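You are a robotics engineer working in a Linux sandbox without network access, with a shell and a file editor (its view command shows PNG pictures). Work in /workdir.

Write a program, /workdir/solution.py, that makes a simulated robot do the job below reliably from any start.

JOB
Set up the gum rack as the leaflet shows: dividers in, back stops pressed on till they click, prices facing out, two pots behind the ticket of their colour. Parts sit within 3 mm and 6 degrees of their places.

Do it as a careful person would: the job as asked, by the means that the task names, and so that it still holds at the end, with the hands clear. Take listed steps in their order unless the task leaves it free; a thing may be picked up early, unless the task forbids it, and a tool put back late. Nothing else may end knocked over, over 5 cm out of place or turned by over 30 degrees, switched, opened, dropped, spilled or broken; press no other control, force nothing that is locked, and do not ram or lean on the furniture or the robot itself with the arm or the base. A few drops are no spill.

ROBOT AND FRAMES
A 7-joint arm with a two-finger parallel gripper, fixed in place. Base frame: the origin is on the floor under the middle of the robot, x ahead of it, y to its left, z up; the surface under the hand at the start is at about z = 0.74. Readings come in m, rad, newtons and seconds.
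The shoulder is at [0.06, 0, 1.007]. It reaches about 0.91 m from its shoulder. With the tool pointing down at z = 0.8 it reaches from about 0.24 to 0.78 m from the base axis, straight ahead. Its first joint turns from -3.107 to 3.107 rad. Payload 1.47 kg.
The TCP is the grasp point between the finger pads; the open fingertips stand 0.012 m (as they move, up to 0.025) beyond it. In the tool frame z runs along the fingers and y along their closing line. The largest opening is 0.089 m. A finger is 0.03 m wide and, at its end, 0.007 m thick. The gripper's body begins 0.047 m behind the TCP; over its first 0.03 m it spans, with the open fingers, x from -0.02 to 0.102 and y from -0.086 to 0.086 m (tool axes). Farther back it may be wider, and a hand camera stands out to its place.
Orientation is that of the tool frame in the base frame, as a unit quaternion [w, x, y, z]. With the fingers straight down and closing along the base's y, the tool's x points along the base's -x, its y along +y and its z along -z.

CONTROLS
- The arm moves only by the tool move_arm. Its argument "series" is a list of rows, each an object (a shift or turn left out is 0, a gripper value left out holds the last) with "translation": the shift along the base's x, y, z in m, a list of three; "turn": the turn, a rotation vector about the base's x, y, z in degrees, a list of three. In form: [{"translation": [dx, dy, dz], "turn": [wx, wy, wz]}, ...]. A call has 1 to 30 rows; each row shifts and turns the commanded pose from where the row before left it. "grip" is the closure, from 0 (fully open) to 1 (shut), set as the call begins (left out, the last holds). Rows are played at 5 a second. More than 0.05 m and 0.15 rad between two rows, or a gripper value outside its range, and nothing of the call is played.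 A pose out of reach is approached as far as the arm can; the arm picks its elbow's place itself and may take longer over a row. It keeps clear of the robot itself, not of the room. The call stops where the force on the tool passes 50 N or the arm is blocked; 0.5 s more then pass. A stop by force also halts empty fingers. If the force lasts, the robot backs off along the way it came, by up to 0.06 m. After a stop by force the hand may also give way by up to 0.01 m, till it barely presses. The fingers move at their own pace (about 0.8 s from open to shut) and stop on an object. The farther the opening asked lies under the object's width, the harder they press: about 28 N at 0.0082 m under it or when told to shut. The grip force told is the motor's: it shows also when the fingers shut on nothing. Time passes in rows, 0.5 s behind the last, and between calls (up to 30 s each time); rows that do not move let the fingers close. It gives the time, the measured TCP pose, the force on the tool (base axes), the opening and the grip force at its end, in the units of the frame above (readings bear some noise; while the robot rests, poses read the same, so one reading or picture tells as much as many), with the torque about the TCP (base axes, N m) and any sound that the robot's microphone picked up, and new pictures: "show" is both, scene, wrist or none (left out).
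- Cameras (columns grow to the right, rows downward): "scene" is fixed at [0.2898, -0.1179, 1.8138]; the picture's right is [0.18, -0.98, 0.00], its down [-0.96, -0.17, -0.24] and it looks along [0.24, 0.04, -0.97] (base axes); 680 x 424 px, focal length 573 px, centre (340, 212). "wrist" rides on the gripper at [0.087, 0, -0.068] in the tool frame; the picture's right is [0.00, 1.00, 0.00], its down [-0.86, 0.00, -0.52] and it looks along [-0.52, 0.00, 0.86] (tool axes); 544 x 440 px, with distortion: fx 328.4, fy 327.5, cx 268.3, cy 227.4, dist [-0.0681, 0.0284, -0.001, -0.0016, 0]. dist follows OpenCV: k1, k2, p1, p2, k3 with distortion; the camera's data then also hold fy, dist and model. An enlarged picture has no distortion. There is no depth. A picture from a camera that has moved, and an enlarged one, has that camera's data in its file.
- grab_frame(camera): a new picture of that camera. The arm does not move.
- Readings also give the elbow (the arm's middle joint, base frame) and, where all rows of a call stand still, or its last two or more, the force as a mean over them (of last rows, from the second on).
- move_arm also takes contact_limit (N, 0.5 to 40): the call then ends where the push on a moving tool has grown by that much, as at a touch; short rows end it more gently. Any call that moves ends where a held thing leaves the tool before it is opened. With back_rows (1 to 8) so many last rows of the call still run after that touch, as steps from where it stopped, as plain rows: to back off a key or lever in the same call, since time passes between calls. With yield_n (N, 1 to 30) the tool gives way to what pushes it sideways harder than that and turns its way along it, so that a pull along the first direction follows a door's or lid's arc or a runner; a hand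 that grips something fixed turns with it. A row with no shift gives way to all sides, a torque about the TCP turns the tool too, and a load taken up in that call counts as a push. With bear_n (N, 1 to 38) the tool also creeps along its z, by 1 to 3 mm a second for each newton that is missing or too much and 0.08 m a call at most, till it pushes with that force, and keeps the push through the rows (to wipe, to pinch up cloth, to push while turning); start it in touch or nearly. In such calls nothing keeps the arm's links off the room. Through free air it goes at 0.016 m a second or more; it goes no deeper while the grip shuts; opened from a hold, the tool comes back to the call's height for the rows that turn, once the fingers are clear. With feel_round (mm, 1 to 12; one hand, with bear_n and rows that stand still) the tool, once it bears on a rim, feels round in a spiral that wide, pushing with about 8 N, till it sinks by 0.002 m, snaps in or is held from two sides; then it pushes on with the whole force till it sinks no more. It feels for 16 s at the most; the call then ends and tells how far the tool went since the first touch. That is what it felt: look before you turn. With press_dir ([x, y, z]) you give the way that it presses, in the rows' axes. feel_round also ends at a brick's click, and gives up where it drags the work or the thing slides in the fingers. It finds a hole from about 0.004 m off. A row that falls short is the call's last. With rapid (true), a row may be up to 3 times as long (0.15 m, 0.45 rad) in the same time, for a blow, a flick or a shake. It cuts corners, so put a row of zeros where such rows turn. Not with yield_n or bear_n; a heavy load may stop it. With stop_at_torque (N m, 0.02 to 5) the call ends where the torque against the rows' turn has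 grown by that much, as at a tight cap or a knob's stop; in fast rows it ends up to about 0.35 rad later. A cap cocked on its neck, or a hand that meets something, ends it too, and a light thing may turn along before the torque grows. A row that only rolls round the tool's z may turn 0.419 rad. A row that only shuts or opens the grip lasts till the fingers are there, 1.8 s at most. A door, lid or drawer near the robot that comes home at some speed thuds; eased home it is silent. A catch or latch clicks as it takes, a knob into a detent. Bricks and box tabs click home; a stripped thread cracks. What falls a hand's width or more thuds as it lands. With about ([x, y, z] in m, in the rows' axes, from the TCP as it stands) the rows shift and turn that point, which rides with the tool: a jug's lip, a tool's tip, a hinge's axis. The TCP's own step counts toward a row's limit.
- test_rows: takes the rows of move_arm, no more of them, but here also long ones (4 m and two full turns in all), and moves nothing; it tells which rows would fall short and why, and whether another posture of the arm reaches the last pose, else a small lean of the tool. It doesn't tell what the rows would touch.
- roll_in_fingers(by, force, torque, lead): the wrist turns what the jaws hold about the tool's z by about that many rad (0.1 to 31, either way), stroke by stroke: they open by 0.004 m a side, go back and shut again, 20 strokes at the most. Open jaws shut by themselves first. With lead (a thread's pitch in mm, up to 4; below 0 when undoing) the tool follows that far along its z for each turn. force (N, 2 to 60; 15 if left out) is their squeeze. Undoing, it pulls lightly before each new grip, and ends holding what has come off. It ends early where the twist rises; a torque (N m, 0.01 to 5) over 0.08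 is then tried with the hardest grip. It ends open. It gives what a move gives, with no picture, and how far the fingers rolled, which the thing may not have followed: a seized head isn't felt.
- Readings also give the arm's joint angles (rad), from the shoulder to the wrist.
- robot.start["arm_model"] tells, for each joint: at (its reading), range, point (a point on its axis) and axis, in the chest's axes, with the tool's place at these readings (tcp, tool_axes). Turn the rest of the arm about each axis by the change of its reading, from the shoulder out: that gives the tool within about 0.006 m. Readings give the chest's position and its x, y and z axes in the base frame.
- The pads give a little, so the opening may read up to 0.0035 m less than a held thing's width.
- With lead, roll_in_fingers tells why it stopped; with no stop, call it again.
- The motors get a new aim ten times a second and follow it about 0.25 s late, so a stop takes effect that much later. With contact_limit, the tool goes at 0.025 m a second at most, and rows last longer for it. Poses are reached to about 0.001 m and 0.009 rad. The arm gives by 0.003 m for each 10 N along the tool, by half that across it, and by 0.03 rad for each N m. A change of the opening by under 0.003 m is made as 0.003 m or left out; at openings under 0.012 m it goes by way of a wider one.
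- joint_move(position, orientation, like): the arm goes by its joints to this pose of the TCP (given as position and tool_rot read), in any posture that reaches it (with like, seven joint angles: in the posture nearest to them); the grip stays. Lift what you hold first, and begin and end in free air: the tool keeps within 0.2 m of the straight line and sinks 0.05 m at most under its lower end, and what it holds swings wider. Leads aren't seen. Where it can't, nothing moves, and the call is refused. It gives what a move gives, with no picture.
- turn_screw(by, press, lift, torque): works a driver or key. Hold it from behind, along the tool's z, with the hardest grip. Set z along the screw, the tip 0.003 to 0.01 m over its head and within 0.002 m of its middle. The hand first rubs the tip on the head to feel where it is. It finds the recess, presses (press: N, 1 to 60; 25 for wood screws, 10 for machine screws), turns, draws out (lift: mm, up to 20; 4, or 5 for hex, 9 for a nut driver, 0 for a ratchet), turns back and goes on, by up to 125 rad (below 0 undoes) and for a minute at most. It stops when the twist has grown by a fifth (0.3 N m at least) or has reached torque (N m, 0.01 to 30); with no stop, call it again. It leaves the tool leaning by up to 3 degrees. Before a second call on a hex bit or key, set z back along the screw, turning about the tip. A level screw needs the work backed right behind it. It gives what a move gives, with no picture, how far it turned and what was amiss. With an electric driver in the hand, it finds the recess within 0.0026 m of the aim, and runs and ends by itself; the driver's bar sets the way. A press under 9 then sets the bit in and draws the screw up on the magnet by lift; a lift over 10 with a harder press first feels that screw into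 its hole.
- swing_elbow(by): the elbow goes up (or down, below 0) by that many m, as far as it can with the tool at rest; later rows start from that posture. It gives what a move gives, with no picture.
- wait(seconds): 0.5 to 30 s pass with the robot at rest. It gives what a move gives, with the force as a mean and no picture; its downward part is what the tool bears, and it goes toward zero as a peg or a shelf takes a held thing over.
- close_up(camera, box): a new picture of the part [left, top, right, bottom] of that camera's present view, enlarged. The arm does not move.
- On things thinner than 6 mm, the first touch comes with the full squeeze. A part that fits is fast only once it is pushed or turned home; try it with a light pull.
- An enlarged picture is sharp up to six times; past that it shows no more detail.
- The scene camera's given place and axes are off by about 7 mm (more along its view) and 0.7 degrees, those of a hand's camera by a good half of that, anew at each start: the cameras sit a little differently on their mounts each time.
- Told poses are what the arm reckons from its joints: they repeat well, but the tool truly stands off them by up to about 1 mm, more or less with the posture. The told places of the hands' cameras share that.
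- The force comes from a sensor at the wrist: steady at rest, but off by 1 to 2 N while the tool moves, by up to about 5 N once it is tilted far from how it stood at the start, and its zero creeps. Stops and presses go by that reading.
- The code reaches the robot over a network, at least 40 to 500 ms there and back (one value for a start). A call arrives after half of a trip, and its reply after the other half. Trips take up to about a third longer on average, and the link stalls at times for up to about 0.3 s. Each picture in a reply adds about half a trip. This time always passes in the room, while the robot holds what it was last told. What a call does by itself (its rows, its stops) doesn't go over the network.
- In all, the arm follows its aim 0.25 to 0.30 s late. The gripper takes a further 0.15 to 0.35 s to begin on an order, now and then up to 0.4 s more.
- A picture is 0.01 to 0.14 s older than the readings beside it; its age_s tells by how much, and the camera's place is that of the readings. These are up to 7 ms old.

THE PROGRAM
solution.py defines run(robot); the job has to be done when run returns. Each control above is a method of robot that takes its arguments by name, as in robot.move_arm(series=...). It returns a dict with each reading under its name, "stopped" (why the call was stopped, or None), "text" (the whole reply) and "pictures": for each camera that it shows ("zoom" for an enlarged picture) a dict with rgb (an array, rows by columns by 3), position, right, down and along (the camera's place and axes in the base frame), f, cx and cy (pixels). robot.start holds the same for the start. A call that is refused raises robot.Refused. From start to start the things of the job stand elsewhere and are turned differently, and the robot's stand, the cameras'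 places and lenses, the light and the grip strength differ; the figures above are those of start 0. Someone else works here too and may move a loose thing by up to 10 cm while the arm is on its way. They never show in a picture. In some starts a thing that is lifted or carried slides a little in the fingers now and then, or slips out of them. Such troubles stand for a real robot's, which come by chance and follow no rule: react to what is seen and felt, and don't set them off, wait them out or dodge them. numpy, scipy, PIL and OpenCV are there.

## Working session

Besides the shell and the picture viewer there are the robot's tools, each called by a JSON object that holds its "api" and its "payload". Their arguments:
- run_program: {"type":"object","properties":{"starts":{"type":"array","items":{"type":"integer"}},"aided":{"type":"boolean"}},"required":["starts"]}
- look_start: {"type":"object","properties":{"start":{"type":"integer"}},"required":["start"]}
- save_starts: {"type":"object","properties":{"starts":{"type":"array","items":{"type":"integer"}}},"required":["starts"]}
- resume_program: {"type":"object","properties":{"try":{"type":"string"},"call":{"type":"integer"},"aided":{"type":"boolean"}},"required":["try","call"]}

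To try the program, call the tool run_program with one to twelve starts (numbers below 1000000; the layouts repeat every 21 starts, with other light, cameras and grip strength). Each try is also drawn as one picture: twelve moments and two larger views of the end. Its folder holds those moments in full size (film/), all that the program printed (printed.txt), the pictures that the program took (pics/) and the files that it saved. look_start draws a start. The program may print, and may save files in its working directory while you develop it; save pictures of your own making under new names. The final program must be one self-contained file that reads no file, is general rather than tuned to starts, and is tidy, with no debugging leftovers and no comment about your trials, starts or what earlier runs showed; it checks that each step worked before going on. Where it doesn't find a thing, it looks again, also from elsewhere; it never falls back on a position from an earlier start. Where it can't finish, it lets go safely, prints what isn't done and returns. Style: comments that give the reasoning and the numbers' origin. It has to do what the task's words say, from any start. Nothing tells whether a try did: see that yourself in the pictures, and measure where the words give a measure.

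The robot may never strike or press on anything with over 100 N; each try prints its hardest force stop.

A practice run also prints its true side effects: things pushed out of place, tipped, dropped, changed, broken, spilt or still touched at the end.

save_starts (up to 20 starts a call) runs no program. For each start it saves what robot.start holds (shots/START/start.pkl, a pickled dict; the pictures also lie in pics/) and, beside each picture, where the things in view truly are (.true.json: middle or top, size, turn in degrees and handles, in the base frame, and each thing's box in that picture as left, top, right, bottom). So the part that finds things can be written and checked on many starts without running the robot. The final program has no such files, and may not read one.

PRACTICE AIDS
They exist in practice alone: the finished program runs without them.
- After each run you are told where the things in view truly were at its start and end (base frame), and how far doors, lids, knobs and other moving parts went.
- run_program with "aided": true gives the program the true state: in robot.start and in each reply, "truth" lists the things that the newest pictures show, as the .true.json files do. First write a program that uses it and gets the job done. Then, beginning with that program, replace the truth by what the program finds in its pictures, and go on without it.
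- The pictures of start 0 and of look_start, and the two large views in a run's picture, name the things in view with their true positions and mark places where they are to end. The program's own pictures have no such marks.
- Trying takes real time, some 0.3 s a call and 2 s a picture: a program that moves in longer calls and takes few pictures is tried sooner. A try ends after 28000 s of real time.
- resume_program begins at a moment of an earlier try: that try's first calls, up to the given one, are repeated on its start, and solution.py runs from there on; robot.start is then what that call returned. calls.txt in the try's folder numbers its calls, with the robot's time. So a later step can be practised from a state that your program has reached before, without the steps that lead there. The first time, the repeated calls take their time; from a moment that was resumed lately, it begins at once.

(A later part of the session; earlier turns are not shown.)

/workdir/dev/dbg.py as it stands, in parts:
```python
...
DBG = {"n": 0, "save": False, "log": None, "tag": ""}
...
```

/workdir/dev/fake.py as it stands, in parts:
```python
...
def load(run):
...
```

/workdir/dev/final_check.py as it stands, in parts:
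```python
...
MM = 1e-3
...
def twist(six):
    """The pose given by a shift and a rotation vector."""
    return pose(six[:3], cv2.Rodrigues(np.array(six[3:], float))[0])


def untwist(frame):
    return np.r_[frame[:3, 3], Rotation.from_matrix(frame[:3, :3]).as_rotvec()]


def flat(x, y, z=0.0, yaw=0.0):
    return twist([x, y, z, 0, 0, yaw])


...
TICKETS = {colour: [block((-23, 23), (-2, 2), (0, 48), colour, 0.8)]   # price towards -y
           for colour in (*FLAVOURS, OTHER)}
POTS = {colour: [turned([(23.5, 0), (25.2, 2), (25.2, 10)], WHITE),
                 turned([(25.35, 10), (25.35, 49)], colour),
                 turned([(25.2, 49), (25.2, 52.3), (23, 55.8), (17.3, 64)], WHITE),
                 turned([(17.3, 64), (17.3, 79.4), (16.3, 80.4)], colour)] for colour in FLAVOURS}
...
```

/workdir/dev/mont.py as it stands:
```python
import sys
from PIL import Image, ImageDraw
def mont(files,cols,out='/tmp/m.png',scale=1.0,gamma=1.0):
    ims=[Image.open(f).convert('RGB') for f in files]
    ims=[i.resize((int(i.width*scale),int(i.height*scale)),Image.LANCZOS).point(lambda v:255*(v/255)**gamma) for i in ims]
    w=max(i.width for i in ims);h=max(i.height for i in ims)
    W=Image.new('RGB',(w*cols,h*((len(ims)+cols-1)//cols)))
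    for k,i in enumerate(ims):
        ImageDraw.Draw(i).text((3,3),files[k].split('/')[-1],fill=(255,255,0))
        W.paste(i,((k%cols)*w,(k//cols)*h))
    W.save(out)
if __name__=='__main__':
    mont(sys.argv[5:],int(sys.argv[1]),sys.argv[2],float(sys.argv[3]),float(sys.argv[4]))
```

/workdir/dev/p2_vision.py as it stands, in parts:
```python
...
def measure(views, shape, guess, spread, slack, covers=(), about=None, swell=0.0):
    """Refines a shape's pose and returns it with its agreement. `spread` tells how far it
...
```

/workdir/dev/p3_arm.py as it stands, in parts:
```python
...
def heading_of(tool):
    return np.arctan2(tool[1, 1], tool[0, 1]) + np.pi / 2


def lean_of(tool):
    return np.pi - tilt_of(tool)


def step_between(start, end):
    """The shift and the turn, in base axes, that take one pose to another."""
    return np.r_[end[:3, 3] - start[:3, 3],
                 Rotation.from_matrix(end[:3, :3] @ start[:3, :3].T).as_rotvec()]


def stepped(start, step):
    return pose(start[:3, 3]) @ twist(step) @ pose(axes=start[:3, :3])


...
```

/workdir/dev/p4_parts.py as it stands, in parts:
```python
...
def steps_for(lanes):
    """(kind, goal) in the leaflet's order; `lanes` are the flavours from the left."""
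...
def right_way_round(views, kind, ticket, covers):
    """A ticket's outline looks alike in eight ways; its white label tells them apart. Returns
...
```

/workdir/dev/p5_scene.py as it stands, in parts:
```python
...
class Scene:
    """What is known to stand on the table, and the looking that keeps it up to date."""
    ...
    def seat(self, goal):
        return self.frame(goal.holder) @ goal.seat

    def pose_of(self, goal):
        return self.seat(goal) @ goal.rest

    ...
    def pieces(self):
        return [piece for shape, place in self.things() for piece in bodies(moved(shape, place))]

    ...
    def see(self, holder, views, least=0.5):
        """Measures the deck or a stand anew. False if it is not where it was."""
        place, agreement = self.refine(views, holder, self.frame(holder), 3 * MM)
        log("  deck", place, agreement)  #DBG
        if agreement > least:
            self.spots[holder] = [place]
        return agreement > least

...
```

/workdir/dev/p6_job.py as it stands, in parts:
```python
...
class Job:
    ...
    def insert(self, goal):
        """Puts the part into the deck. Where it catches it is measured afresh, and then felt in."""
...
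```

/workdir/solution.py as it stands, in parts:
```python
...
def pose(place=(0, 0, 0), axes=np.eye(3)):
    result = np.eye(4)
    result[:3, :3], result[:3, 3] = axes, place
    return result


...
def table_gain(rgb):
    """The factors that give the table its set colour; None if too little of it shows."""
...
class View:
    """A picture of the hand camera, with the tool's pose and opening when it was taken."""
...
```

```bash
cd /workdir/runs/025_start13/pics; python3 /workdir/dev/mont.py 3 /tmp/m.png 0.9 0.8 583_wrist.png 585_wrist.png 588_wrist.png 591_wrist.png 604_wrist.png 606_wrist.png 608_wrist.png 612_wrist.png 615_wrist.png; sed -n 1548,1562p ../../026_start13/log.txt | cut -c1-200
```

```text
DONE blueberry pot [-0.57 -0.06 -0.22 0.98 -0.18 -0.56]
    truth-seat [-0.05 0.18 0.50] 11.00 102.00 0
      t 1031.20 [428.80 -177.50 955.50] w 88.80 F [-1.10 1.10 -0.40] j [-0.39 -0.19 -0.05 2.28 -0.02 1.05 1.02]  
   fit 421 [-0.15 -0.79 -0.57 -0.91 -0.14 -3.51] agree 0.79 [1889]
  deck <472.0 -59.9 739.3|-0.1 -0.0 11.8> 0.79
      t 1038.30 [429.10 -138.30 955.50] w 88.80 F [-1.40 0.80 0.00] j [-0.04 -0.25 -0.30 2.33 -0.09 1.05 -1.98]  
      t 1039.80 [429.20 -138.20 955.60] w 88.80 F [-1.70 0.50 -0.20] j [-0.36 -0.24 0.00 2.33 0.00 1.05 -2.05]  
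   fit 422 [0.01 0.27 -0.48 -0.77 -0.48 0.04] agree 0.86 [1472]
  deck <471.9 -59.6 739.4|-0.0 -0.0 11.8> 0.86
   fit 423 [0.63 -0.03 -0.29 2.47 -1.85 3.37] agree 0.92 [77, 77]
CONFIRM mint ticket [0.63 -0.03 -0.29 2.47 -1.85 3.37] 0.92 True
  ways [1.00 0.74 0.80 0.82 0.32 0.51 0.40 0.38]
  seated? 0.73 0.17
DONE mint ticket [0.63 -0.03 -0.29 2.47 -1.85 3.37]
    truth-seat [0.54 0.37 -0.30] 12.00 12.00 0
```

View /tmp/m.png

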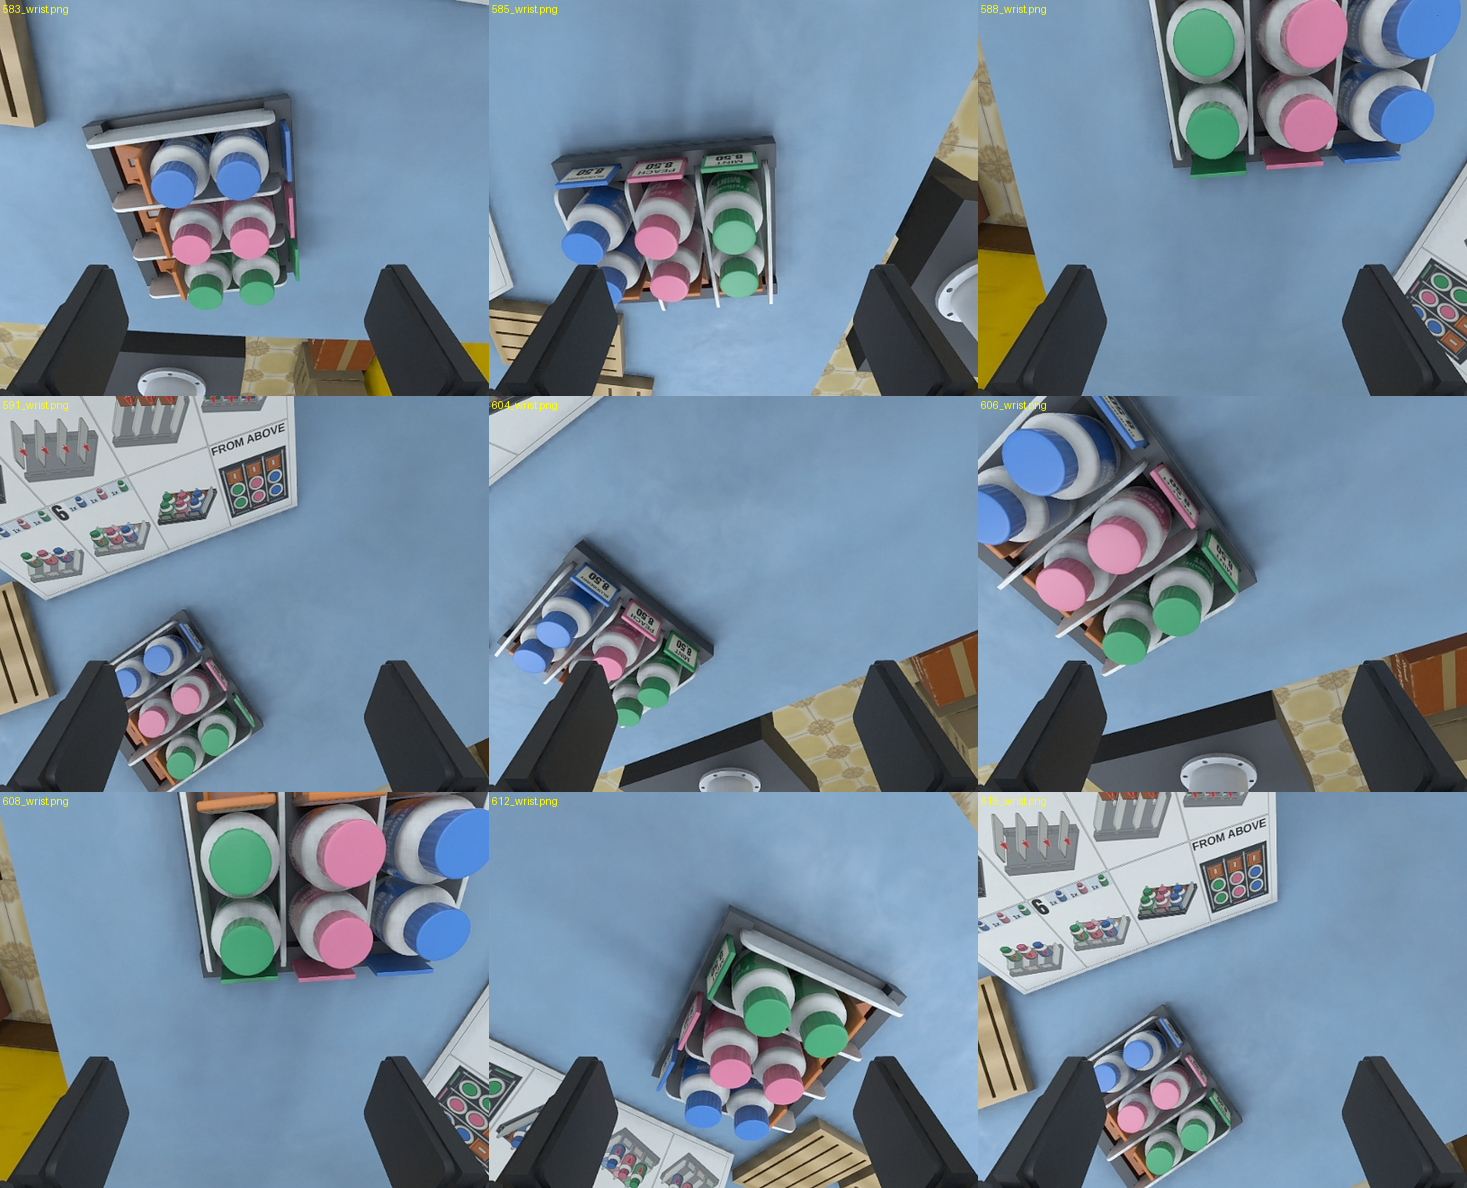

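```bash
cd /workdir; ls runs/026_start13/*.pkl | tail -2; cat > dev/replay.py <<'E'
import sys, json, pickle, glob, importlib.util, numpy as np, cv2
from PIL import Image
spec=importlib.util.spec_from_file_location('sol','/workdir/solution.py'); S=importlib.util.module_from_spec(spec); sys.modules['sol']=S; spec.loader.exec_module(S)
from numpy.linalg import inv, norm
from scipy.spatial.transform import Rotation
def pic(path):
    j=json.load(open(path[:-3]+'json')); j['rgb']=np.array(Image.open(path).convert('RGB')); return j
def campose(j):
    return S.pose(j['position'], Rotation.from_matrix(np.transpose([j[k] for k in ('right','down','along')])).as_matrix())
def told_mount(start):
    r=pickle.load(open(f'/workdir/shots/{start}/start.pkl','rb'))
    tool=S.pose(r['position'],Rotation.from_quat(np.roll(r['tool_rot'],-1)).as_matrix())
    return inv(tool)@campose(r['pictures']['wrist'])
def view(path,told,mount,opening=0.0888):
    j=pic(path); return S.View(j,campose(j)@inv(told),opening,mount,S.table_gain(j['rgb']))
E
ls shots | tr '\n' ' '; sed -n 160,185p dev/p5_scene.py; grep -n "def right_way_round" -A28 dev/p4_parts.py | grep DBG
```

```text
runs/026_start13/held033.pkl
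runs/026_start13/held034.pkl
0 1 10 2 3 4 5 6 7 8 9         """Looks, from two sides if need be, whether a part is at a place: its pose, or None.
        A ticket is always seen from both, since a back in the shade can pass for a label."""
        views = []
        for side in (-1, 1):
            x, y, _ = self.pose_of(goal)[:3, :3].T
            sides = [side * y] if is_ticket(kind) else [y, -y] if side < 0 else [x, -x]
            middle = apply(self.pose_of(goal), middle_of(kind.shape))
            views.append(self.arm.view(middle, 0.26, sides))
            if goal.holder and not self.see(goal.holder, views[-1:]):
                views = [self.visit(goal.holder)[0]]
            if is_ticket(kind) and side < 0:
                continue
            # One view cannot tell a higher part from a nearer one, so the height is taken as
            # known. In a slot, so is the place of the foot; there the part can only lean.
            spread = ((MM, 0.3 * MM, 0.4 * MM, 0.05, 0.01, 0.02) if is_flat(kind) and goal.holder
                      else (2 * MM, 2 * MM, 0.4 * MM, 0.005, 0.01, 0.02))
            covers = self.pieces()
            part, agreement = measure(views, kind.shape, self.pose_of(goal), spread, 4 * MM,
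                                      covers, about=self.seat(goal))
            log("CONFIRM", kind.name, untwist(inv(self.pose_of(goal)) @ part) * 1e3, agreement, any(shows_colour(view, kind, part) for view in views))  #DBG
            if agreement > 0.6 and any(shows_colour(view, kind, part) for view in views):
                return right_way_round(views, kind, part, covers) if is_ticket(kind) else part
        return None

    # ---- parts that have fallen

247-    log("  ways", np.array([score for score, _ in scored]))  #DBG
```

```bash
cd /workdir; export OMP_NUM_THREADS=1 OPENBLAS_NUM_THREADS=1; cat > dev/t13.py <<'E'
from replay import *
d=pickle.load(open('/workdir/runs/026_start13/held034.pkl','rb'))
told=inv(d['tool'])@campose(d['pics'][0]); mount=d['mount']
shapes=[S.DECK,S.DIVIDER,S.BACK_STOP,S.DIVIDER_STAND,S.TICKET_STAND,*S.TICKETS.values(),*S.POTS.values()]
deck=[p for i,p in d['things'] if i==0][0]
class A: level=deck[2,3]
sc=S.Scene(A()); sc.spots[S.THE_DECK]=[deck]
steps=S.steps_for([S.MINT,S.PEACH,S.BLUEBERRY])
kind,goal=steps[7]
sc.inside[S.THE_DECK]=[(k.shape,g.seat) for k,g in steps if g is not goal]
P='/workdir/runs/025_start13/pics/'
S.DBG['save']=True; S.DBG['tag']='/tmp/t13_'
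vs=[view(P+n,told,mount) for n in ('585_wrist.png','588_wrist.png')]
for v in vs: print(sc.see(S.THE_DECK,[v]))
covers=sc.pieces(); MM=1e-3
part,ag=S.measure(vs,kind.shape,sc.pose_of(goal),(MM,0.3*MM,0.4*MM,0.05,0.01,0.02),4*MM,covers,about=sc.seat(goal))
print(S.untwist(inv(sc.pose_of(goal))@part)*1e3,ag)
p=S.right_way_round(vs,kind,part,covers); print(S.untwist(inv(sc.pose_of(goal))@p)*1e3)
E
cd dev && python3 t13.py; ls /tmp/t13_*
```

```text
   fit 1 [1.10 -0.26 -1.20 -0.30 2.11 2.95] agree 0.81 [1851]
  deck <472.7 -59.0 738.5|-0.0 0.1 12.1> 0.81
True
   fit 2 [0.12 -3.26 -0.95 -0.30 2.52 0.77] agree 0.82 [1448]
  deck <473.5 -62.2 738.7|-0.0 0.1 12.2> 0.82
True
   fit 3 [-0.55 -0.03 -0.72 -12.35 -1.91 -0.68] agree 0.86 [77, 77]
[ -0.54803569  -0.03370079  -0.72384863 -12.34833727  -1.91003266
  -0.68026012] 0.8636363636363636
  ways [0.90 0.80 0.82 0.82 0.26 0.46 0.34 0.34]
[ -0.54803569  -0.03370079  -0.72384863 -12.34833727  -1.91003266
  -0.68026012]
/tmp/t13_fit001.jpg
/tmp/t13_fit002.jpg
/tmp/t13_fit003.jpg
```

```bash
cd /workdir; python3 dev/mont.py 2 /tmp/m.png 1.3 1.0 /tmp/t13_fit001.jpg /tmp/t13_fit002.jpg; grep -n "fingers\|calibrated" runs/026_start13/log.txt | cut -c1-220; for r in 025 026; do cat runs/${r}_start13/pics/000_wrist.json | cut -c1-200; echo; done; python3 - <<'E'
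from PIL import Image; import numpy as np
a,b=[np.array(Image.open(f'/workdir/runs/{r}_start13/pics/000_wrist.png')).astype(float) for r in ('025','026')]
print(np.abs(a-b).mean())
E
ls runs/026_start13/pics | grep png | tail -22 | tr '\n' ' '
```

```text
5:fingers 0.99 [1.00 1.00 1.00 1.00 1.00 1.00] [-1.24 0.19 11.48 0.00 -0.00 0.00]
225:calibrated [-0.50 -0.36 -1.74 -1.26 5.19 0.01] [1.00 0.96 0.96 0.99] <472.7 -59.1 739.8|0.1 -0.0 11.9>
{"position": [0.3813, -0.2603, 1.0774], "right": [-0.0003, 1.0, -0.0012], "down": [0.8562, 0.001, 0.5166], "along": [0.5166, -0.0009, -0.8562], "f": 328.4, "cx": 268.3, "cy": 227.4, "fy": 327.5, "dist

{"position": [0.3813, -0.2603, 1.0774], "right": [-0.0003, 1.0, -0.0012], "down": [0.8562, 0.001, 0.5166], "along": [0.5166, -0.0009, -0.8562], "f": 328.4, "cx": 268.3, "cy": 227.4, "fy": 327.5, "dist

0.0
555_wrist.png 556_zoom.png 565_wrist.png 567_wrist.png 571_wrist.png 579_wrist.png 580_zoom.png 582_wrist.png 583_zoom.png 592_wrist.png 594_wrist.png 597_wrist.png 600_wrist.png 602_wrist.png 604_wrist.png 607_wrist.png 609_wrist.png 612_wrist.png 614_wrist.png 616_wrist.png 618_wrist.png 620_wrist.png 
```

View /tmp/m.png

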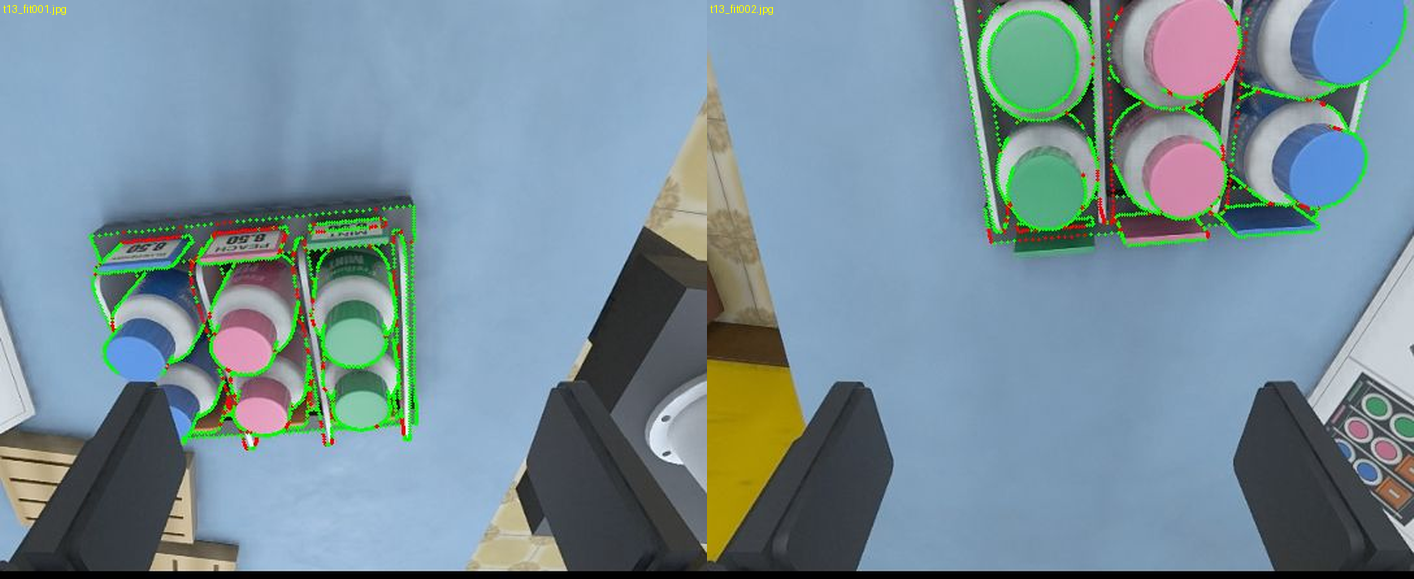

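```bash
cd /workdir/dev; export OMP_NUM_THREADS=1 OPENBLAS_NUM_THREADS=1; sed -e "s#025_start13#026_start13#; s#585_wrist#594_wrist#; s#588_wrist#597_wrist#" t13.py > t13b.py; python3 t13b.py; cat ../runs/026_start13/pics/59[47]_wrist.json; echo; cat ../runs/025_start13/pics/58[58]_wrist.json; grep -n "def note" -A8 p3_arm.py; grep -n "def look" -A22 p3_arm.py
```

```text
   fit 1 [0.84 -0.81 -0.70 0.44 1.68 0.25] agree 0.80 [1853]
  deck <472.5 -59.6 739.0|0.0 0.1 12.0> 0.80
True
   fit 2 [0.46 -2.80 -0.90 2.66 1.82 -4.91] agree 0.82 [1477]
  deck <473.6 -62.2 738.8|0.1 0.1 11.7> 0.82
True
   fit 3 [-0.00 -0.00 -0.44 6.23 -1.01 7.70] agree 0.84 [77, 77]
[-7.62915355e-04 -1.70703828e-03 -4.39720836e-01  6.23434622e+00
 -1.01479026e+00  7.69947901e+00] 0.8441558441558441
  ways [0.81 0.69 0.75 0.78 0.26 0.46 0.35 0.32]
[-7.62915355e-04 -1.70703828e-03 -4.39720836e-01  6.23434622e+00
 -1.01479026e+00  7.69947901e+00]
{"position": [0.4398, -0.264, 1.0241], "right": [-0.9934, -0.1145, 0.0023], "down": [-0.0974, 0.8543, 0.5107], "along": [-0.0604, 0.5071, -0.8598], "f": 328.4, "cx": 268.3, "cy": 227.4, "fy": 327.5, "dist": [-0.0681, 0.0284, -0.001, -0.0016, 0], "model": "radial", "age_s": 0.022}{"position": [0.4192, -0.0534, 1.0232], "right": [0.9927, 0.1209, 0.0007], "down": [0.103, -0.8485, 0.519], "along": [0.0634, -0.5151, -0.8548], "f": 328.4, "cx": 268.3, "cy": 227.4, "fy": 327.5, "dist": [-0.0681, 0.0284, -0.001, -0.0016, 0], "model": "radial", "age_s": 0.023}
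{"position": [0.4408, -0.2636, 1.0225], "right": [-0.9933, -0.1157, 0.0009], "down": [-0.0988, 0.8519, 0.5144], "along": [-0.0603, 0.511, -0.8575], "f": 328.4, "cx": 268.3, "cy": 227.4, "fy": 327.5, "dist": [-0.0681, 0.0284, -0.001, -0.0016, 0], "model": "radial", "age_s": 0.037}{"position": [0.4206, -0.0535, 1.0222], "right": [0.9926, 0.1219, -0.002], "down": [0.1051, -0.8476, 0.5202], "along": [0.0617, -0.5166, -0.854], "f": 328.4, "cx": 268.3, "cy": 227.4, "fy": 327.5, "dist": [-0.0681, 0.0284, -0.001, -0.0016, 0], "model": "radial", "age_s": 0.031}77:    def note(self, reply):
78-        self.tool = pose(reply["position"],
79-                         Rotation.from_quat(np.roll(reply["tool_rot"], -1)).as_matrix())
80-        self.joints, self.opening = np.array(reply["joint angles"]), reply["gripper_width"]
81-        self.force, self.stopped = np.array(reply["contact_force"]), reply.get("stopped")
82-        self.sounds += str(reply.get("heard", ""))
83-        dbg_reply(self, reply)  #DBG
84-
85-    def look(self, zoom=1.0, at=None):
85:    def look(self, zoom=1.0, at=None):
86-        """A picture of the hand camera, enlarged round the point `at`."""
87-        if zoom == 1:
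88-            reply = self.robot.grab_frame(camera="wrist")
89-        else:
90-            wide = self.robot.start["pictures"]["wrist"]
91-            size = np.array(wide["rgb"].shape[1::-1])
92-            point = apply(inv(self.tool @ self.mount), at)
93-            spot = point[:2] / point[2] * wide["f"] + (wide["cx"], wide["cy"])
94-            corner = np.clip(spot - size / zoom / 2, 0, size - size / zoom)
95-            box = np.r_[corner, corner + size / zoom]
96-            reply = self.robot.close_up(camera="wrist", box=box.tolist())
97-        picture = reply["pictures"]["wrist" if zoom == 1 else "zoom"]
98-        dbg_truth(reply)  #DBG
99-        gain = table_gain(picture["rgb"])
100-        self.gain = self.gain if gain is None else gain
101-        return View(picture, self.tool, self.opening, self.mount, self.gain, self.load)
102-
103-    # ---- reach
104-
105-    def azimuth(self, place):
106-        return np.arctan2(place[1] - self.shoulder[1], place[0] - self.shoulder[0])
107-
```

```bash
cd /workdir/dev; export OMP_NUM_THREADS=1 OPENBLAS_NUM_THREADS=1; cat > tt.py <<'E'
from replay import *
np.set_printoptions(precision=2,suppress=True,linewidth=150)
ref=None; L=[]
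for f in sorted(glob.glob('/workdir/runs/026_start13/held*.pkl')):
    d=pickle.load(open(f,'rb'))
    t=inv(d['tool'])@campose(d['pics'][0])
    ref=t if ref is None else ref
    L.append(S.untwist(inv(ref)@t)*1e3)
L=np.array(L); print(L.mean(0),L.std(0),L[-1]); print(L[:8])
print(ref); print(S.untwist(inv(ref)@d['mount'])*1e3)
print(d['pics'][0].keys())
print(S.untwist(inv(ref)@told_mount(0))*1e3)
E
python3 tt.py; grep -n "self.mount = \|arm.mount" p*.py | cut -c1-160
```

```text
[-0.77 -1.57 -0.63 -0.53  1.52  0.71] [0.81 0.89 0.53 1.02 1.21 1.06] [-1.82 -2.02 -0.79  0.36  1.49  0.4 ]
[[-0.    0.    0.   -0.    0.    0.  ]
 [-0.3  -0.02  0.59 -1.15 -0.7  -0.18]
 [-0.69 -0.61  0.47 -3.51  6.07  2.81]
 [-0.58  0.    0.14 -1.31 -0.44 -0.29]
 [ 0.01 -0.06  0.04 -0.35 -0.13  1.24]
 [-0.34 -0.05  0.17 -0.12  0.96 -1.15]
 [-0.49 -0.08 -0.3  -0.79  1.66  0.87]
 [-0.34  0.01  0.11 -0.69  0.75  0.34]]
[[ 0.   -0.86 -0.52  0.09]
 [ 1.    0.   -0.    0.  ]
 [ 0.   -0.52  0.86 -0.07]
 [ 0.    0.    0.    1.  ]]
[-3.77 -0.44  9.82 -1.1   5.01 -0.28]
dict_keys(['position', 'right', 'down', 'along', 'f', 'cx', 'cy', 'fy', 'dist', 'model', 'age_s', 'rgb'])
[-1.99 -0.85 -0.18  1.17 -0.01  1.24]
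p3_arm.py:64:        self.mount = inv(self.tool) @ pose(picture["position"], axes.as_matrix())
p5_scene.py:292:                start = arm.mount @ pose(shift)
p5_scene.py:299:            log("fingers", agreement, behind, untwist(inv(arm.mount) @ mount) * 1e3)  #DBG
p5_scene.py:301:                arm.mount = mount
p5_scene.py:310:        deck, mount = self.visit(THE_DECK)[1], arm.mount
p5_scene.py:335:                arm.mount, self.spots[THE_DECK] = mount @ twist(x[:6]), [deck @ twist(x[6:12])]
```

```bash
cd /workdir/dev; export OMP_NUM_THREADS=1 OPENBLAS_NUM_THREADS=1; cat > tt.py <<'E'
from replay import *
np.set_printoptions(precision=2,suppress=True,linewidth=170)
ref=told_mount(0)
for f in sorted(glob.glob('/workdir/runs/026_start13/held*.pkl')):
    d=pickle.load(open(f,'rb'))
    t=campose(d['pics'][0]); t2=campose(d['pics'][1])
    print(d['name'][:12].ljust(12), S.step_between(d['tool']@ref,t)*1e3, S.step_between(t,t2)[:3]*1e3, d['tool'][:3,3], round(S.heading_of(d['tool'])/S.DEG), round(S.lean_of(d['tool'])/S.DEG))
E
python3 tt.py
```

```text
divider      [ 2.11 -0.4   0.28 -1.27  0.38  1.07] [ 0.1  0.  -0.1] [ 0.38 -0.08  0.89] 102 0
divider      [ 1.88 -0.73 -0.23 -2.54  0.82  0.86] [0. 0. 0.] [ 0.38 -0.08  0.81] 102 1
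divider      [ 1.38 -0.26 -0.45 -3.32 -6.86  1.81] [-0.3 -0.2  0. ] [ 0.44 -0.06  0.89] 102 1
divider      [ 1.56 -0.59  0.16 -2.66  0.62  1.08] [0. 0. 0.] [ 0.44 -0.06  0.81] 102 0
divider      [ 2.12 -0.36  0.21 -1.51 -0.22 -0.06] [ 0.   0.  -0.1] [ 0.5  -0.05  0.89] 102 0
divider      [ 1.78 -0.51  0.11 -1.34  0.13  2.55] [0.1 0.  0. ] [ 0.5  -0.05  0.81] 102 0
divider      [ 1.59 -0.28  0.5  -1.67 -1.61  1.18] [0.  0.1 0. ] [ 0.56 -0.04  0.89] 102 0
divider      [ 1.8  -0.52  0.2  -1.78 -0.57  1.15] [0.1 0.  0. ] [ 0.56 -0.04  0.81] 102 0
back stop    [ 1.6  -1.56  0.34 -2.59  2.01  1.65] [0.  0.  0.2] [ 0.4  -0.04  0.91] 12 0
back stop    [ 1.43 -1.72 -0.16 -2.07  1.71  0.03] [ 0.  -0.1  0.1] [ 0.41 -0.04  0.82] 12 0
back stop    [ 1.6  -1.9  -0.06 -1.57  1.75 -0.68] [ 0.   0.1 -0.1] [ 0.47 -0.02  0.91] 12 0
back stop    [ 1.44 -1.64  0.17 -1.17  1.25  1.07] [0. 0. 0.] [ 0.47 -0.02  0.82] 12 0
back stop    [-0.33 -1.57  0.41  0.79  0.26  2.1 ] [ 0.  -0.1 -0.2] [0.53 0.43 0.91] -60 15
back stop    [ 0.59 -1.99  0.23  0.85  1.8   2.29] [0.  0.1 0.1] [0.53 0.43 0.82] -60 15
back stop    [ 1.15 -1.24  0.33 -1.73  1.73  1.79] [0.1 0.1 0. ] [ 0.53 -0.01  0.91] 12 0
back stop    [ 1.45 -1.74  0.33 -1.55  1.85  2.45] [0.  0.  0.1] [ 0.53 -0.01  0.82] 12 0
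mint ticket  [ 1.28 -1.71 -0.03 -1.37  1.8   2.2 ] [0. 0. 0.] [ 0.43 -0.16  0.89] 12 0
mint ticket  [ 1.18 -1.89 -0.5  -2.44  2.87  0.57] [0.1 0.  0.1] [ 0.43 -0.16  0.82] 12 0
peach ticket [ 1.78 -1.67  0.3  -1.97  1.81 -0.97] [ 0.   0.1 -0.1] [ 0.49 -0.15  0.89] 12 0
peach ticket [ 1.45 -1.94  0.43 -2.46  1.24  1.12] [0. 0. 0.] [ 0.49 -0.14  0.82] 12 0
blueberry ti [ 1.17 -1.83 -0.14 -3.15  2.02  0.28] [0.  0.  0.1] [ 0.55 -0.13  0.89] 12 0
blueberry ti [ 1.52 -2.02  0.36 -3.05  2.81  0.95] [0. 0. 0.] [ 0.55 -0.13  0.82] 12 0
mint pot     [ 0.03 -1.29 -0.48 -0.79  2.54  1.45] [ 0.  -0.1  0. ] [ 0.41 -0.07  0.93] -78 0
mint pot     [ 0.05 -1.54  0.11  1.05  2.35  1.4 ] [0. 0. 0.] [ 0.41 -0.07  0.91] -78 0
peach pot    [ 0.16 -1.4  -0.14  1.13  1.74  0.15] [-0.1 -0.1  0. ] [ 0.47 -0.05  0.93] -78 0
peach pot    [ 0.06 -1.53 -0.5   0.29  0.46  1.67] [0. 0. 0.] [ 0.47 -0.05  0.91] -78 1
blueberry po [ 0.2  -1.85  0.12  1.39  0.78  2.44] [ 0.1 -0.2  0. ] [ 0.53 -0.04  0.93] -78 0
blueberry po [ 0.38 -1.59  0.04  0.69  1.69  2.14] [0. 0. 0.] [ 0.53 -0.04  0.9 ] -78 0
mint pot     [ 0.18 -2.1   0.13  0.81  1.52  1.76] [ 0.1 -0.1 -0.1] [ 0.42 -0.11  0.93] -78 20
mint pot     [ 0.08 -1.74 -0.18 -0.15  1.49  0.93] [0.1 0.  0.1] [ 0.42 -0.11  0.9 ] -78 20
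peach pot    [ 0.3  -2.23  0.18  2.33  1.25  1.82] [ 0.  -0.1 -0.1] [ 0.48 -0.1   0.93] -78 0
peach pot    [ 0.05 -1.6   0.23 -0.19  0.05  0.06] [0.1 0.  0.1] [ 0.48 -0.1   0.9 ] -78 0
blueberry po [ 0.03 -1.89  0.09  0.24 -0.15  1.5 ] [ 0.  -0.1  0. ] [ 0.54 -0.09  0.93] -78 0
blueberry po [ 0.1  -1.32 -0.08  0.6   1.    1.5 ] [0.  0.1 0.1] [ 0.54 -0.09  0.91] -78 1
```

```bash
cd /workdir/dev; export OMP_NUM_THREADS=1 OPENBLAS_NUM_THREADS=1; cat >> replay.py <<'E'
class Tools:
    """tool pose from a picture's told camera place, fitted on a debug run of the same start"""
    def __init__(self, run):
        from scipy.optimize import least_squares
        ds=[pickle.load(open(f,'rb')) for f in sorted(glob.glob(run+'/held*.pkl'))]
        self.ref=told_mount(0); self.mount=ds[-1]['mount']; self.last=ds[-1]
        cams=[campose(d['pics'][0]) for d in ds]
        def res(x):
            self.x=x
            return np.concatenate([S.step_between(self.tool(c),d['tool'])*(1,1,1,.3,.3,.3) for c,d in zip(cams,ds)]+[x*0.03])
        r=least_squares(res,np.zeros(12),loss='soft_l1',f_scale=3e-4); self.x=r.x; print('tools rms',np.sqrt((r.fun**2).mean())*1e3)
    def tool(self,c): return S.stepped(c,self.x[:6])@S.twist(self.x[6:])@inv(self.ref)
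    def view(self,path,opening=0.0888):
        j=pic(path); return S.View(j,self.tool(campose(j)),opening,self.mount,S.table_gain(j['rgb']))
E
cat > t13.py <<'E'
from replay import *
T=Tools('/workdir/runs/026_start13'); d=T.last
deck=[p for i,p in d['things'] if i==0][0]
class A: level=deck[2,3]
steps=S.steps_for([S.MINT,S.PEACH,S.BLUEBERRY])
kind,goal=steps[7]
S.DBG['save']=True; S.DBG['tag']='/tmp/t13_'
for P,ns in (('/workdir/runs/025_start13/pics/',(585,588)),('/workdir/runs/026_start13/pics/',(594,597))):
    sc=S.Scene(A()); sc.spots[S.THE_DECK]=[deck]
    sc.inside[S.THE_DECK]=[(k.shape,g.seat) for k,g in steps if g is not goal]
    vs=[T.view(P+f'{n}_wrist.png') for n in ns]
    for v in vs: print(sc.see(S.THE_DECK,[v]))
    covers=sc.pieces(); MM=1e-3
    part,ag=S.measure(vs,kind.shape,sc.pose_of(goal),(MM,0.3*MM,0.4*MM,0.05,0.01,0.02),4*MM,covers,about=sc.seat(goal))
    print(S.untwist(inv(sc.pose_of(goal))@part)*1e3,ag)
    p=S.right_way_round(vs,kind,part,covers); print(S.untwist(inv(sc.pose_of(goal))@p)*1e3)
E
python3 t13.py
```

```text
tools rms 0.26331540932251796
   fit 1 [1.10 -0.11 -1.30 -0.27 1.90 3.19] agree 0.81 [1853]
  deck <472.7 -58.8 738.4|-0.0 0.1 12.1> 0.81
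True
   fit 2 [-0.96 -0.87 -1.11 0.59 1.85 0.76] agree 0.82 [1447]
  deck <471.9 -59.9 738.6|0.0 0.1 12.2> 0.82
True
   fit 3 [-0.19 -0.07 0.20 49.29 1.13 -8.36] agree 0.90 [77, 76]
[-0.19134758 -0.06574188  0.20324626 49.29063021  1.13402803 -8.35822906] 0.9019607843137283
  ways [1.01 0.81 0.84 0.85 0.27 0.46 0.36 0.37]
[-0.19134758 -0.06574188  0.20324626 49.29063021  1.13402803 -8.35822906]
   fit 4 [0.83 -0.64 -0.83 0.43 1.53 0.48] agree 0.80 [1852]
  deck <472.5 -59.4 738.9|0.0 0.1 12.0> 0.80
True
   fit 5 [-0.62 -0.43 -1.06 3.35 1.33 -4.97] agree 0.82 [1469]
  deck <472.0 -60.0 738.6|0.2 0.1 11.7> 0.82
True
   fit 6 [0.34 -0.01 0.44 -8.00 1.30 2.16] agree 0.92 [77, 77]
[ 3.42496791e-01 -7.44668200e-03  4.37839061e-01 -8.00378452e+00
  1.30053130e+00  2.15835825e+00] 0.9155844155844154
  ways [1.03 0.73 0.82 0.82 0.31 0.51 0.39 0.37]
[ 3.42496791e-01 -7.44668200e-03  4.37839061e-01 -8.00378452e+00
  1.30053130e+00  2.15835825e+00]
```

```bash
cd /workdir/dev; export OMP_NUM_THREADS=1 OPENBLAS_NUM_THREADS=1; cat > t13m.py <<'E'
from replay import *
np.set_printoptions(precision=1,suppress=True,linewidth=170)
T=Tools('/workdir/runs/026_start13'); d=T.last
deck=[p for i,p in d['things'] if i==0][0]
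class A: level=deck[2,3]
steps=S.steps_for([S.MINT,S.PEACH,S.BLUEBERRY])
kind,goal=steps[7]; MM=1e-3
out=[]
S.log=lambda *a: out.append(a)
rng=np.random.default_rng(0); m0=T.mount
P='/workdir/runs/025_start13/pics/'
for k in range(24):
    T.mount=m0@S.twist(rng.normal(size=6)*([.2e-3]*3+[.8e-3]*3))
    sc=S.Scene(A()); sc.spots[S.THE_DECK]=[deck]
    sc.inside[S.THE_DECK]=[(k.shape,g.seat@S.flat(*rng.normal(size=2)*0.4e-3)) for k,g in steps if g is not goal]
    vs=[T.view(P+f'{n}_wrist.png') for n in (585,588)]
    for v in vs:
        v.tool=S.stepped(v.tool,rng.normal(size=6)*([.15e-3]*3+[.8e-3]*3)); v.camera=v.tool@T.mount; sc.see(S.THE_DECK,[v])
    covers=sc.pieces()
    part,ag=S.measure(vs,kind.shape,sc.pose_of(goal),(MM,0.3*MM,0.4*MM,0.05,0.01,0.02),4*MM,covers,about=sc.seat(goal))
    p=S.right_way_round(vs,kind,part,covers); u=S.untwist(inv(sc.pose_of(goal))@part)
    print(u[:3]*1e3,u[3:]/S.DEG,round(ag,2),(out[-1][1]*100).round())
E
python3 t13m.py; python3 - <<'E'
from PIL import Image
P='/workdir/runs/025_start13/pics/';Q='/workdir/runs/026_start13/pics/'
ims=[Image.open(P+'583_wrist.png').crop((270,200,370,330)),Image.open(P+'585_wrist.png').crop((150,140,330,220)),Image.open(P+'588_wrist.png').crop((210,140,400,220)),Image.open(Q+'592_wrist.png').crop((270,200,370,330)),Image.open(Q+'594_wrist.png').crop((150,140,330,220)),Image.open(Q+'597_wrist.png').crop((210,140,400,220))]
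W=Image.new('RGB',(1500,800))
for k,i in enumerate(ims): W.paste(i.resize((i.width*3,i.height*3),Image.LANCZOS),([0,320,900][k%3],400*(k//3)))
W.save('/tmp/m.png')
E
```

```text
tools rms 0.26331540932251796
[-0.4 -0.   0.4] [ 2.4 -0.1 -0.7] 0.88 [99. 81. 84. 84. 26. 45. 35. 36.]
[-0.5 -0.  -0.5] [-0.1 -0.1 -0.3] 0.75 [91. 80. 82. 82. 26. 46. 33. 34.]
[ 0.1 -0.1  0.5] [ 2.9  0.1 -0.4] 0.91 [101.  81.  84.  85.  26.  46.  35.  36.]
[-0.7 -0.1 -0.1] [ 2.7 -0.  -0.6] 0.9 [100.  82.  84.  85.  27.  46.  36.  36.]
[-0.3 -0.1 -0.1] [ 3.3  0.  -0.3] 0.93 [100.  83.  85.  85.  27.  46.  37.  37.]
[-1.1 -0.1  0.7] [ 2.1 -0.2  0.2] 0.9 [98. 81. 85. 85. 26. 41. 35. 33.]
[-0.2 -0.   0.7] [ 1.7 -0.  -0.9] 0.87 [96. 80. 83. 84. 26. 45. 34. 36.]
[ 0.1 -0.1  0.4] [ 3.2  0.  -0.3] 0.9 [101.  82.  85.  85.  27.  45.  36.  36.]
[ 0.3  0.  -0.4] [-0.8  0.3 -0.2] 0.59 [85. 87. 77. 77. 36. 56. 43. 44.]
[-0.1 -0.  -0.5] [-0.6 -0.  -0.3] 0.6 [82. 90. 79. 78. 40. 60. 47. 47.]
[ 0.3  0.  -0.6] [-0.6  0.1 -0.9] 0.46 [92. 83. 81. 79. 31. 52. 38. 40.]
[-0.2 -0.1  0.6] [ 2.4  0.1 -0.5] 0.93 [100.  81.  85.  84.  26.  43.  35.  35.]
[ 0.3 -0.  -0.4] [-0.7  0.1 -0.3] 0.54 [82. 90. 78. 78. 39. 58. 46. 47.]
[ 0.3 -0.  -0.4] [-0.7  0.2 -0.5] 0.59 [86. 88. 79. 79. 35. 56. 44. 43.]
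[ 0.2 -0.  -0.5] [-0.7  0.  -0.2] 0.54 [79. 90. 77. 77. 40. 60. 47. 48.]
[-0.3 -0.1  0.7] [ 2.3  0.1 -0.5] 0.92 [99. 81. 84. 84. 25. 43. 34. 35.]
[ 0.1  0.1 -0.3] [-0.7  0.1  0.1] 0.6 [81. 88. 80. 75. 39. 59. 46. 46.]
[-0.3 -0.1  0.3] [ 2.9 -0.  -0.3] 0.94 [101.  82.  85.  84.  27.  45.  36.  36.]
[-0.1 -0.1  0.1] [ 3.   0.1 -0.5] 0.93 [101.  82.  85.  85.  27.  46.  35.  36.]
[-0.2 -0.1  0.1] [ 2.8  0.1 -0.5] 0.93 [101.  82.  85.  85.  27.  46.  36.  37.]
[ 0.4  0.1 -0.3] [-1.1  0.1 -0. ] 0.6 [85. 87. 80. 77. 37. 57. 45. 44.]
[-0.2 -0.1  0. ] [ 3.3  0.1 -0.4] 0.94 [101.  83.  84.  85.  27.  46.  36.  37.]
[ 0.3  0.  -0.4] [-1.2  0.1 -0.7] 0.45 [90. 83. 80. 78. 31. 52. 39. 40.]
[-0.4 -0.1  0.3] [ 2.9 -0.  -0.3] 0.94 [101.  81.  84.  84.  27.  45.  36.  36.]
```

View /tmp/m.png

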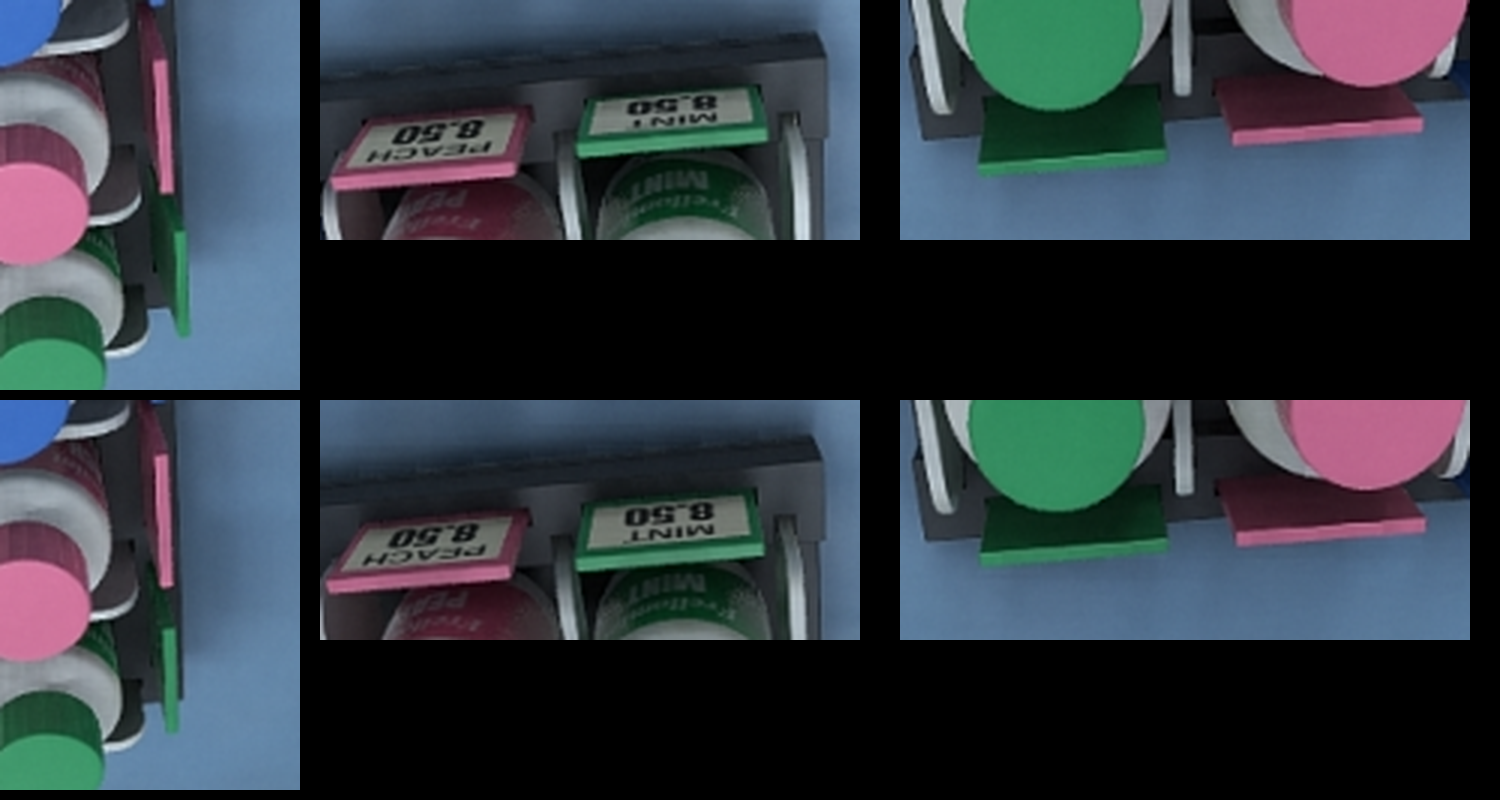

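View /workdir/runs/025_start12/film.png

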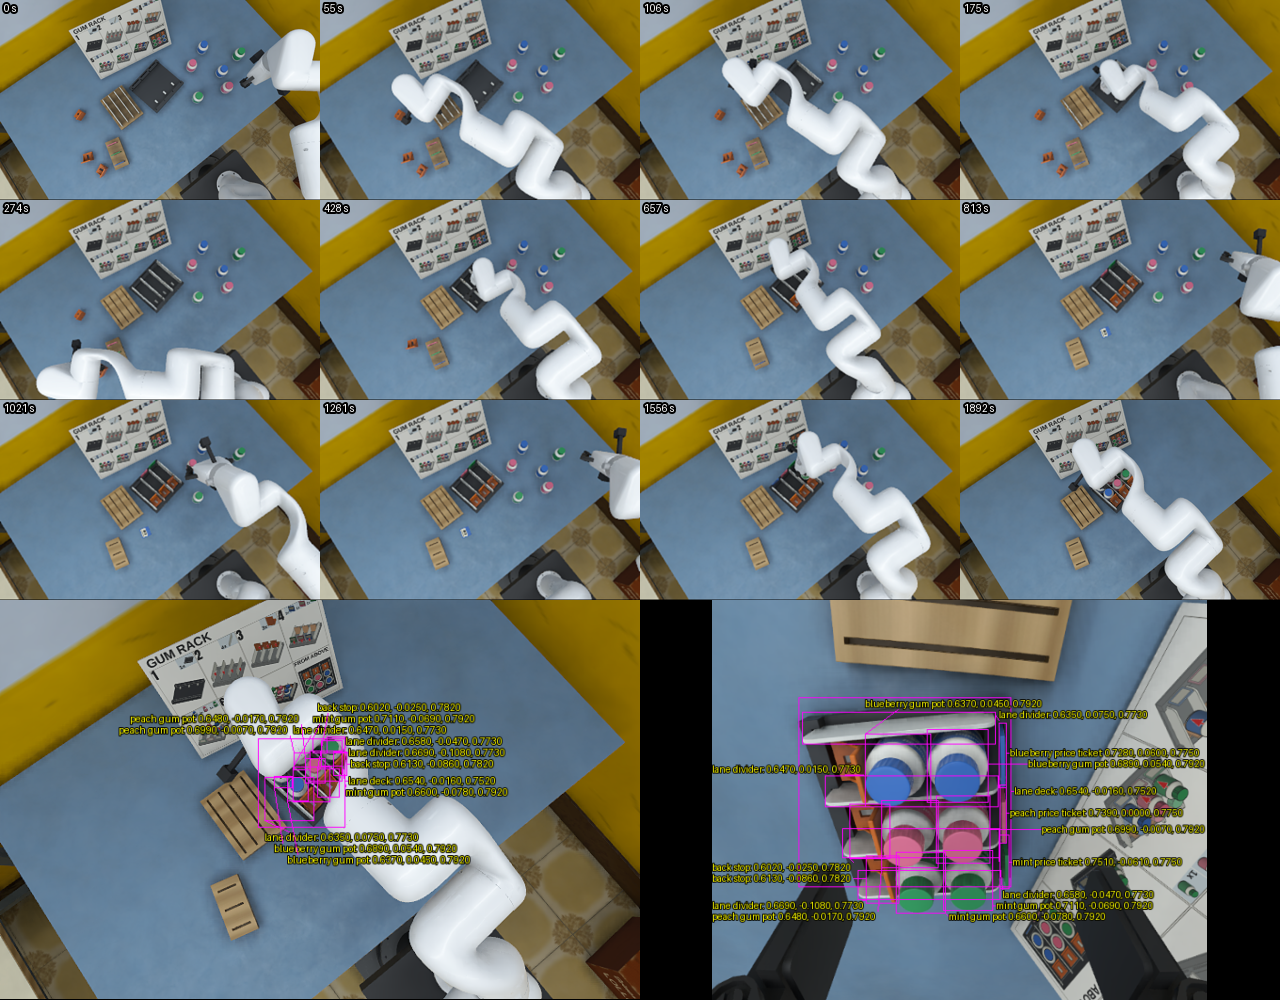

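```bash
cd /workdir; cat > dev/picsat.py <<'E'
import glob,json,re,sys
def pics(run):
    calls=[l.split() for l in open(run+'/calls.txt') if 'grab_frame' in l or 'close_up' in l]
    ps=sorted(glob.glob(run+'/pics/*.png'),key=lambda p:int(re.findall(r'(\d+)_[a-z]+\.png',p)[0]))[2:]
    return [(int(c[0]),float(c[1]),p) for c,p in zip(calls,ps)]
if __name__=='__main__':
    run,t0,t1=sys.argv[1],float(sys.argv[2]),float(sys.argv[3])
    print(' '.join(p for c,t,p in pics(run) if t0<=t<=t1 and 'zoom' not in p))
E
python3 - <<'E'
import sys,json; sys.path.insert(0,'/workdir/dev')
from picsat import pics
for s in (11,12,14,15):
    run=f'/workdir/runs/025_start{s}'
    out=[]
    for c,t,p in pics(run):
        j=json.load(open(p[:-3]+'json'))
        if j['position'][2]>1.18 and j['along'][2]<-0.99: out.append(round(t))
    L=[l.split() for l in open(run+'/calls.txt')]
    gaps=[(round(float(b[1])),round(float(b[1])-float(a[1]))) for a,b in zip(L,L[1:]) if float(b[1])-float(a[1])>13]
    print(s,'outlooks',out,'gaps',gaps)
E
```

```text
11 outlooks [6, 10, 16, 22, 352] gaps []
12 outlooks [7, 12, 18, 25, 354, 459, 465, 472, 764, 799, 805, 814, 824, 835, 876, 912, 918, 926, 936, 947, 990, 1024, 1030, 1039, 1049, 1060, 1102, 1136, 1142, 1151, 1161, 1172, 1215, 1250, 1256, 1264, 1275, 1286, 1329] gaps [(764, 16), (796, 16), (876, 16), (908, 16), (989, 17), (1021, 15), (1101, 16), (1133, 16), (1215, 17), (1248, 17), (1329, 18)]
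14 outlooks [8, 10, 13, 16, 22, 30, 37, 711] gaps [(711, 16)]
15 outlooks [6, 11, 15, 21, 315] gaps []
```

```bash
cd /workdir; f=$(python3 dev/picsat.py runs/025_start12 690 880); echo $f | sed 's#runs/025_start12/pics/##g'; python3 dev/mont.py 5 /tmp/m.png 0.6 0.9 $f
```

```text
423_wrist.png 427_wrist.png 431_wrist.png 444_wrist.png 446_wrist.png 450_wrist.png 453_wrist.png 455_wrist.png 457_wrist.png 459_wrist.png 463_wrist.png 467_wrist.png 470_wrist.png 475_wrist.png 479_wrist.png 483_wrist.png 487_wrist.png 489_wrist.png 491_wrist.png 495_wrist.png 497_wrist.png 499_wrist.png
```

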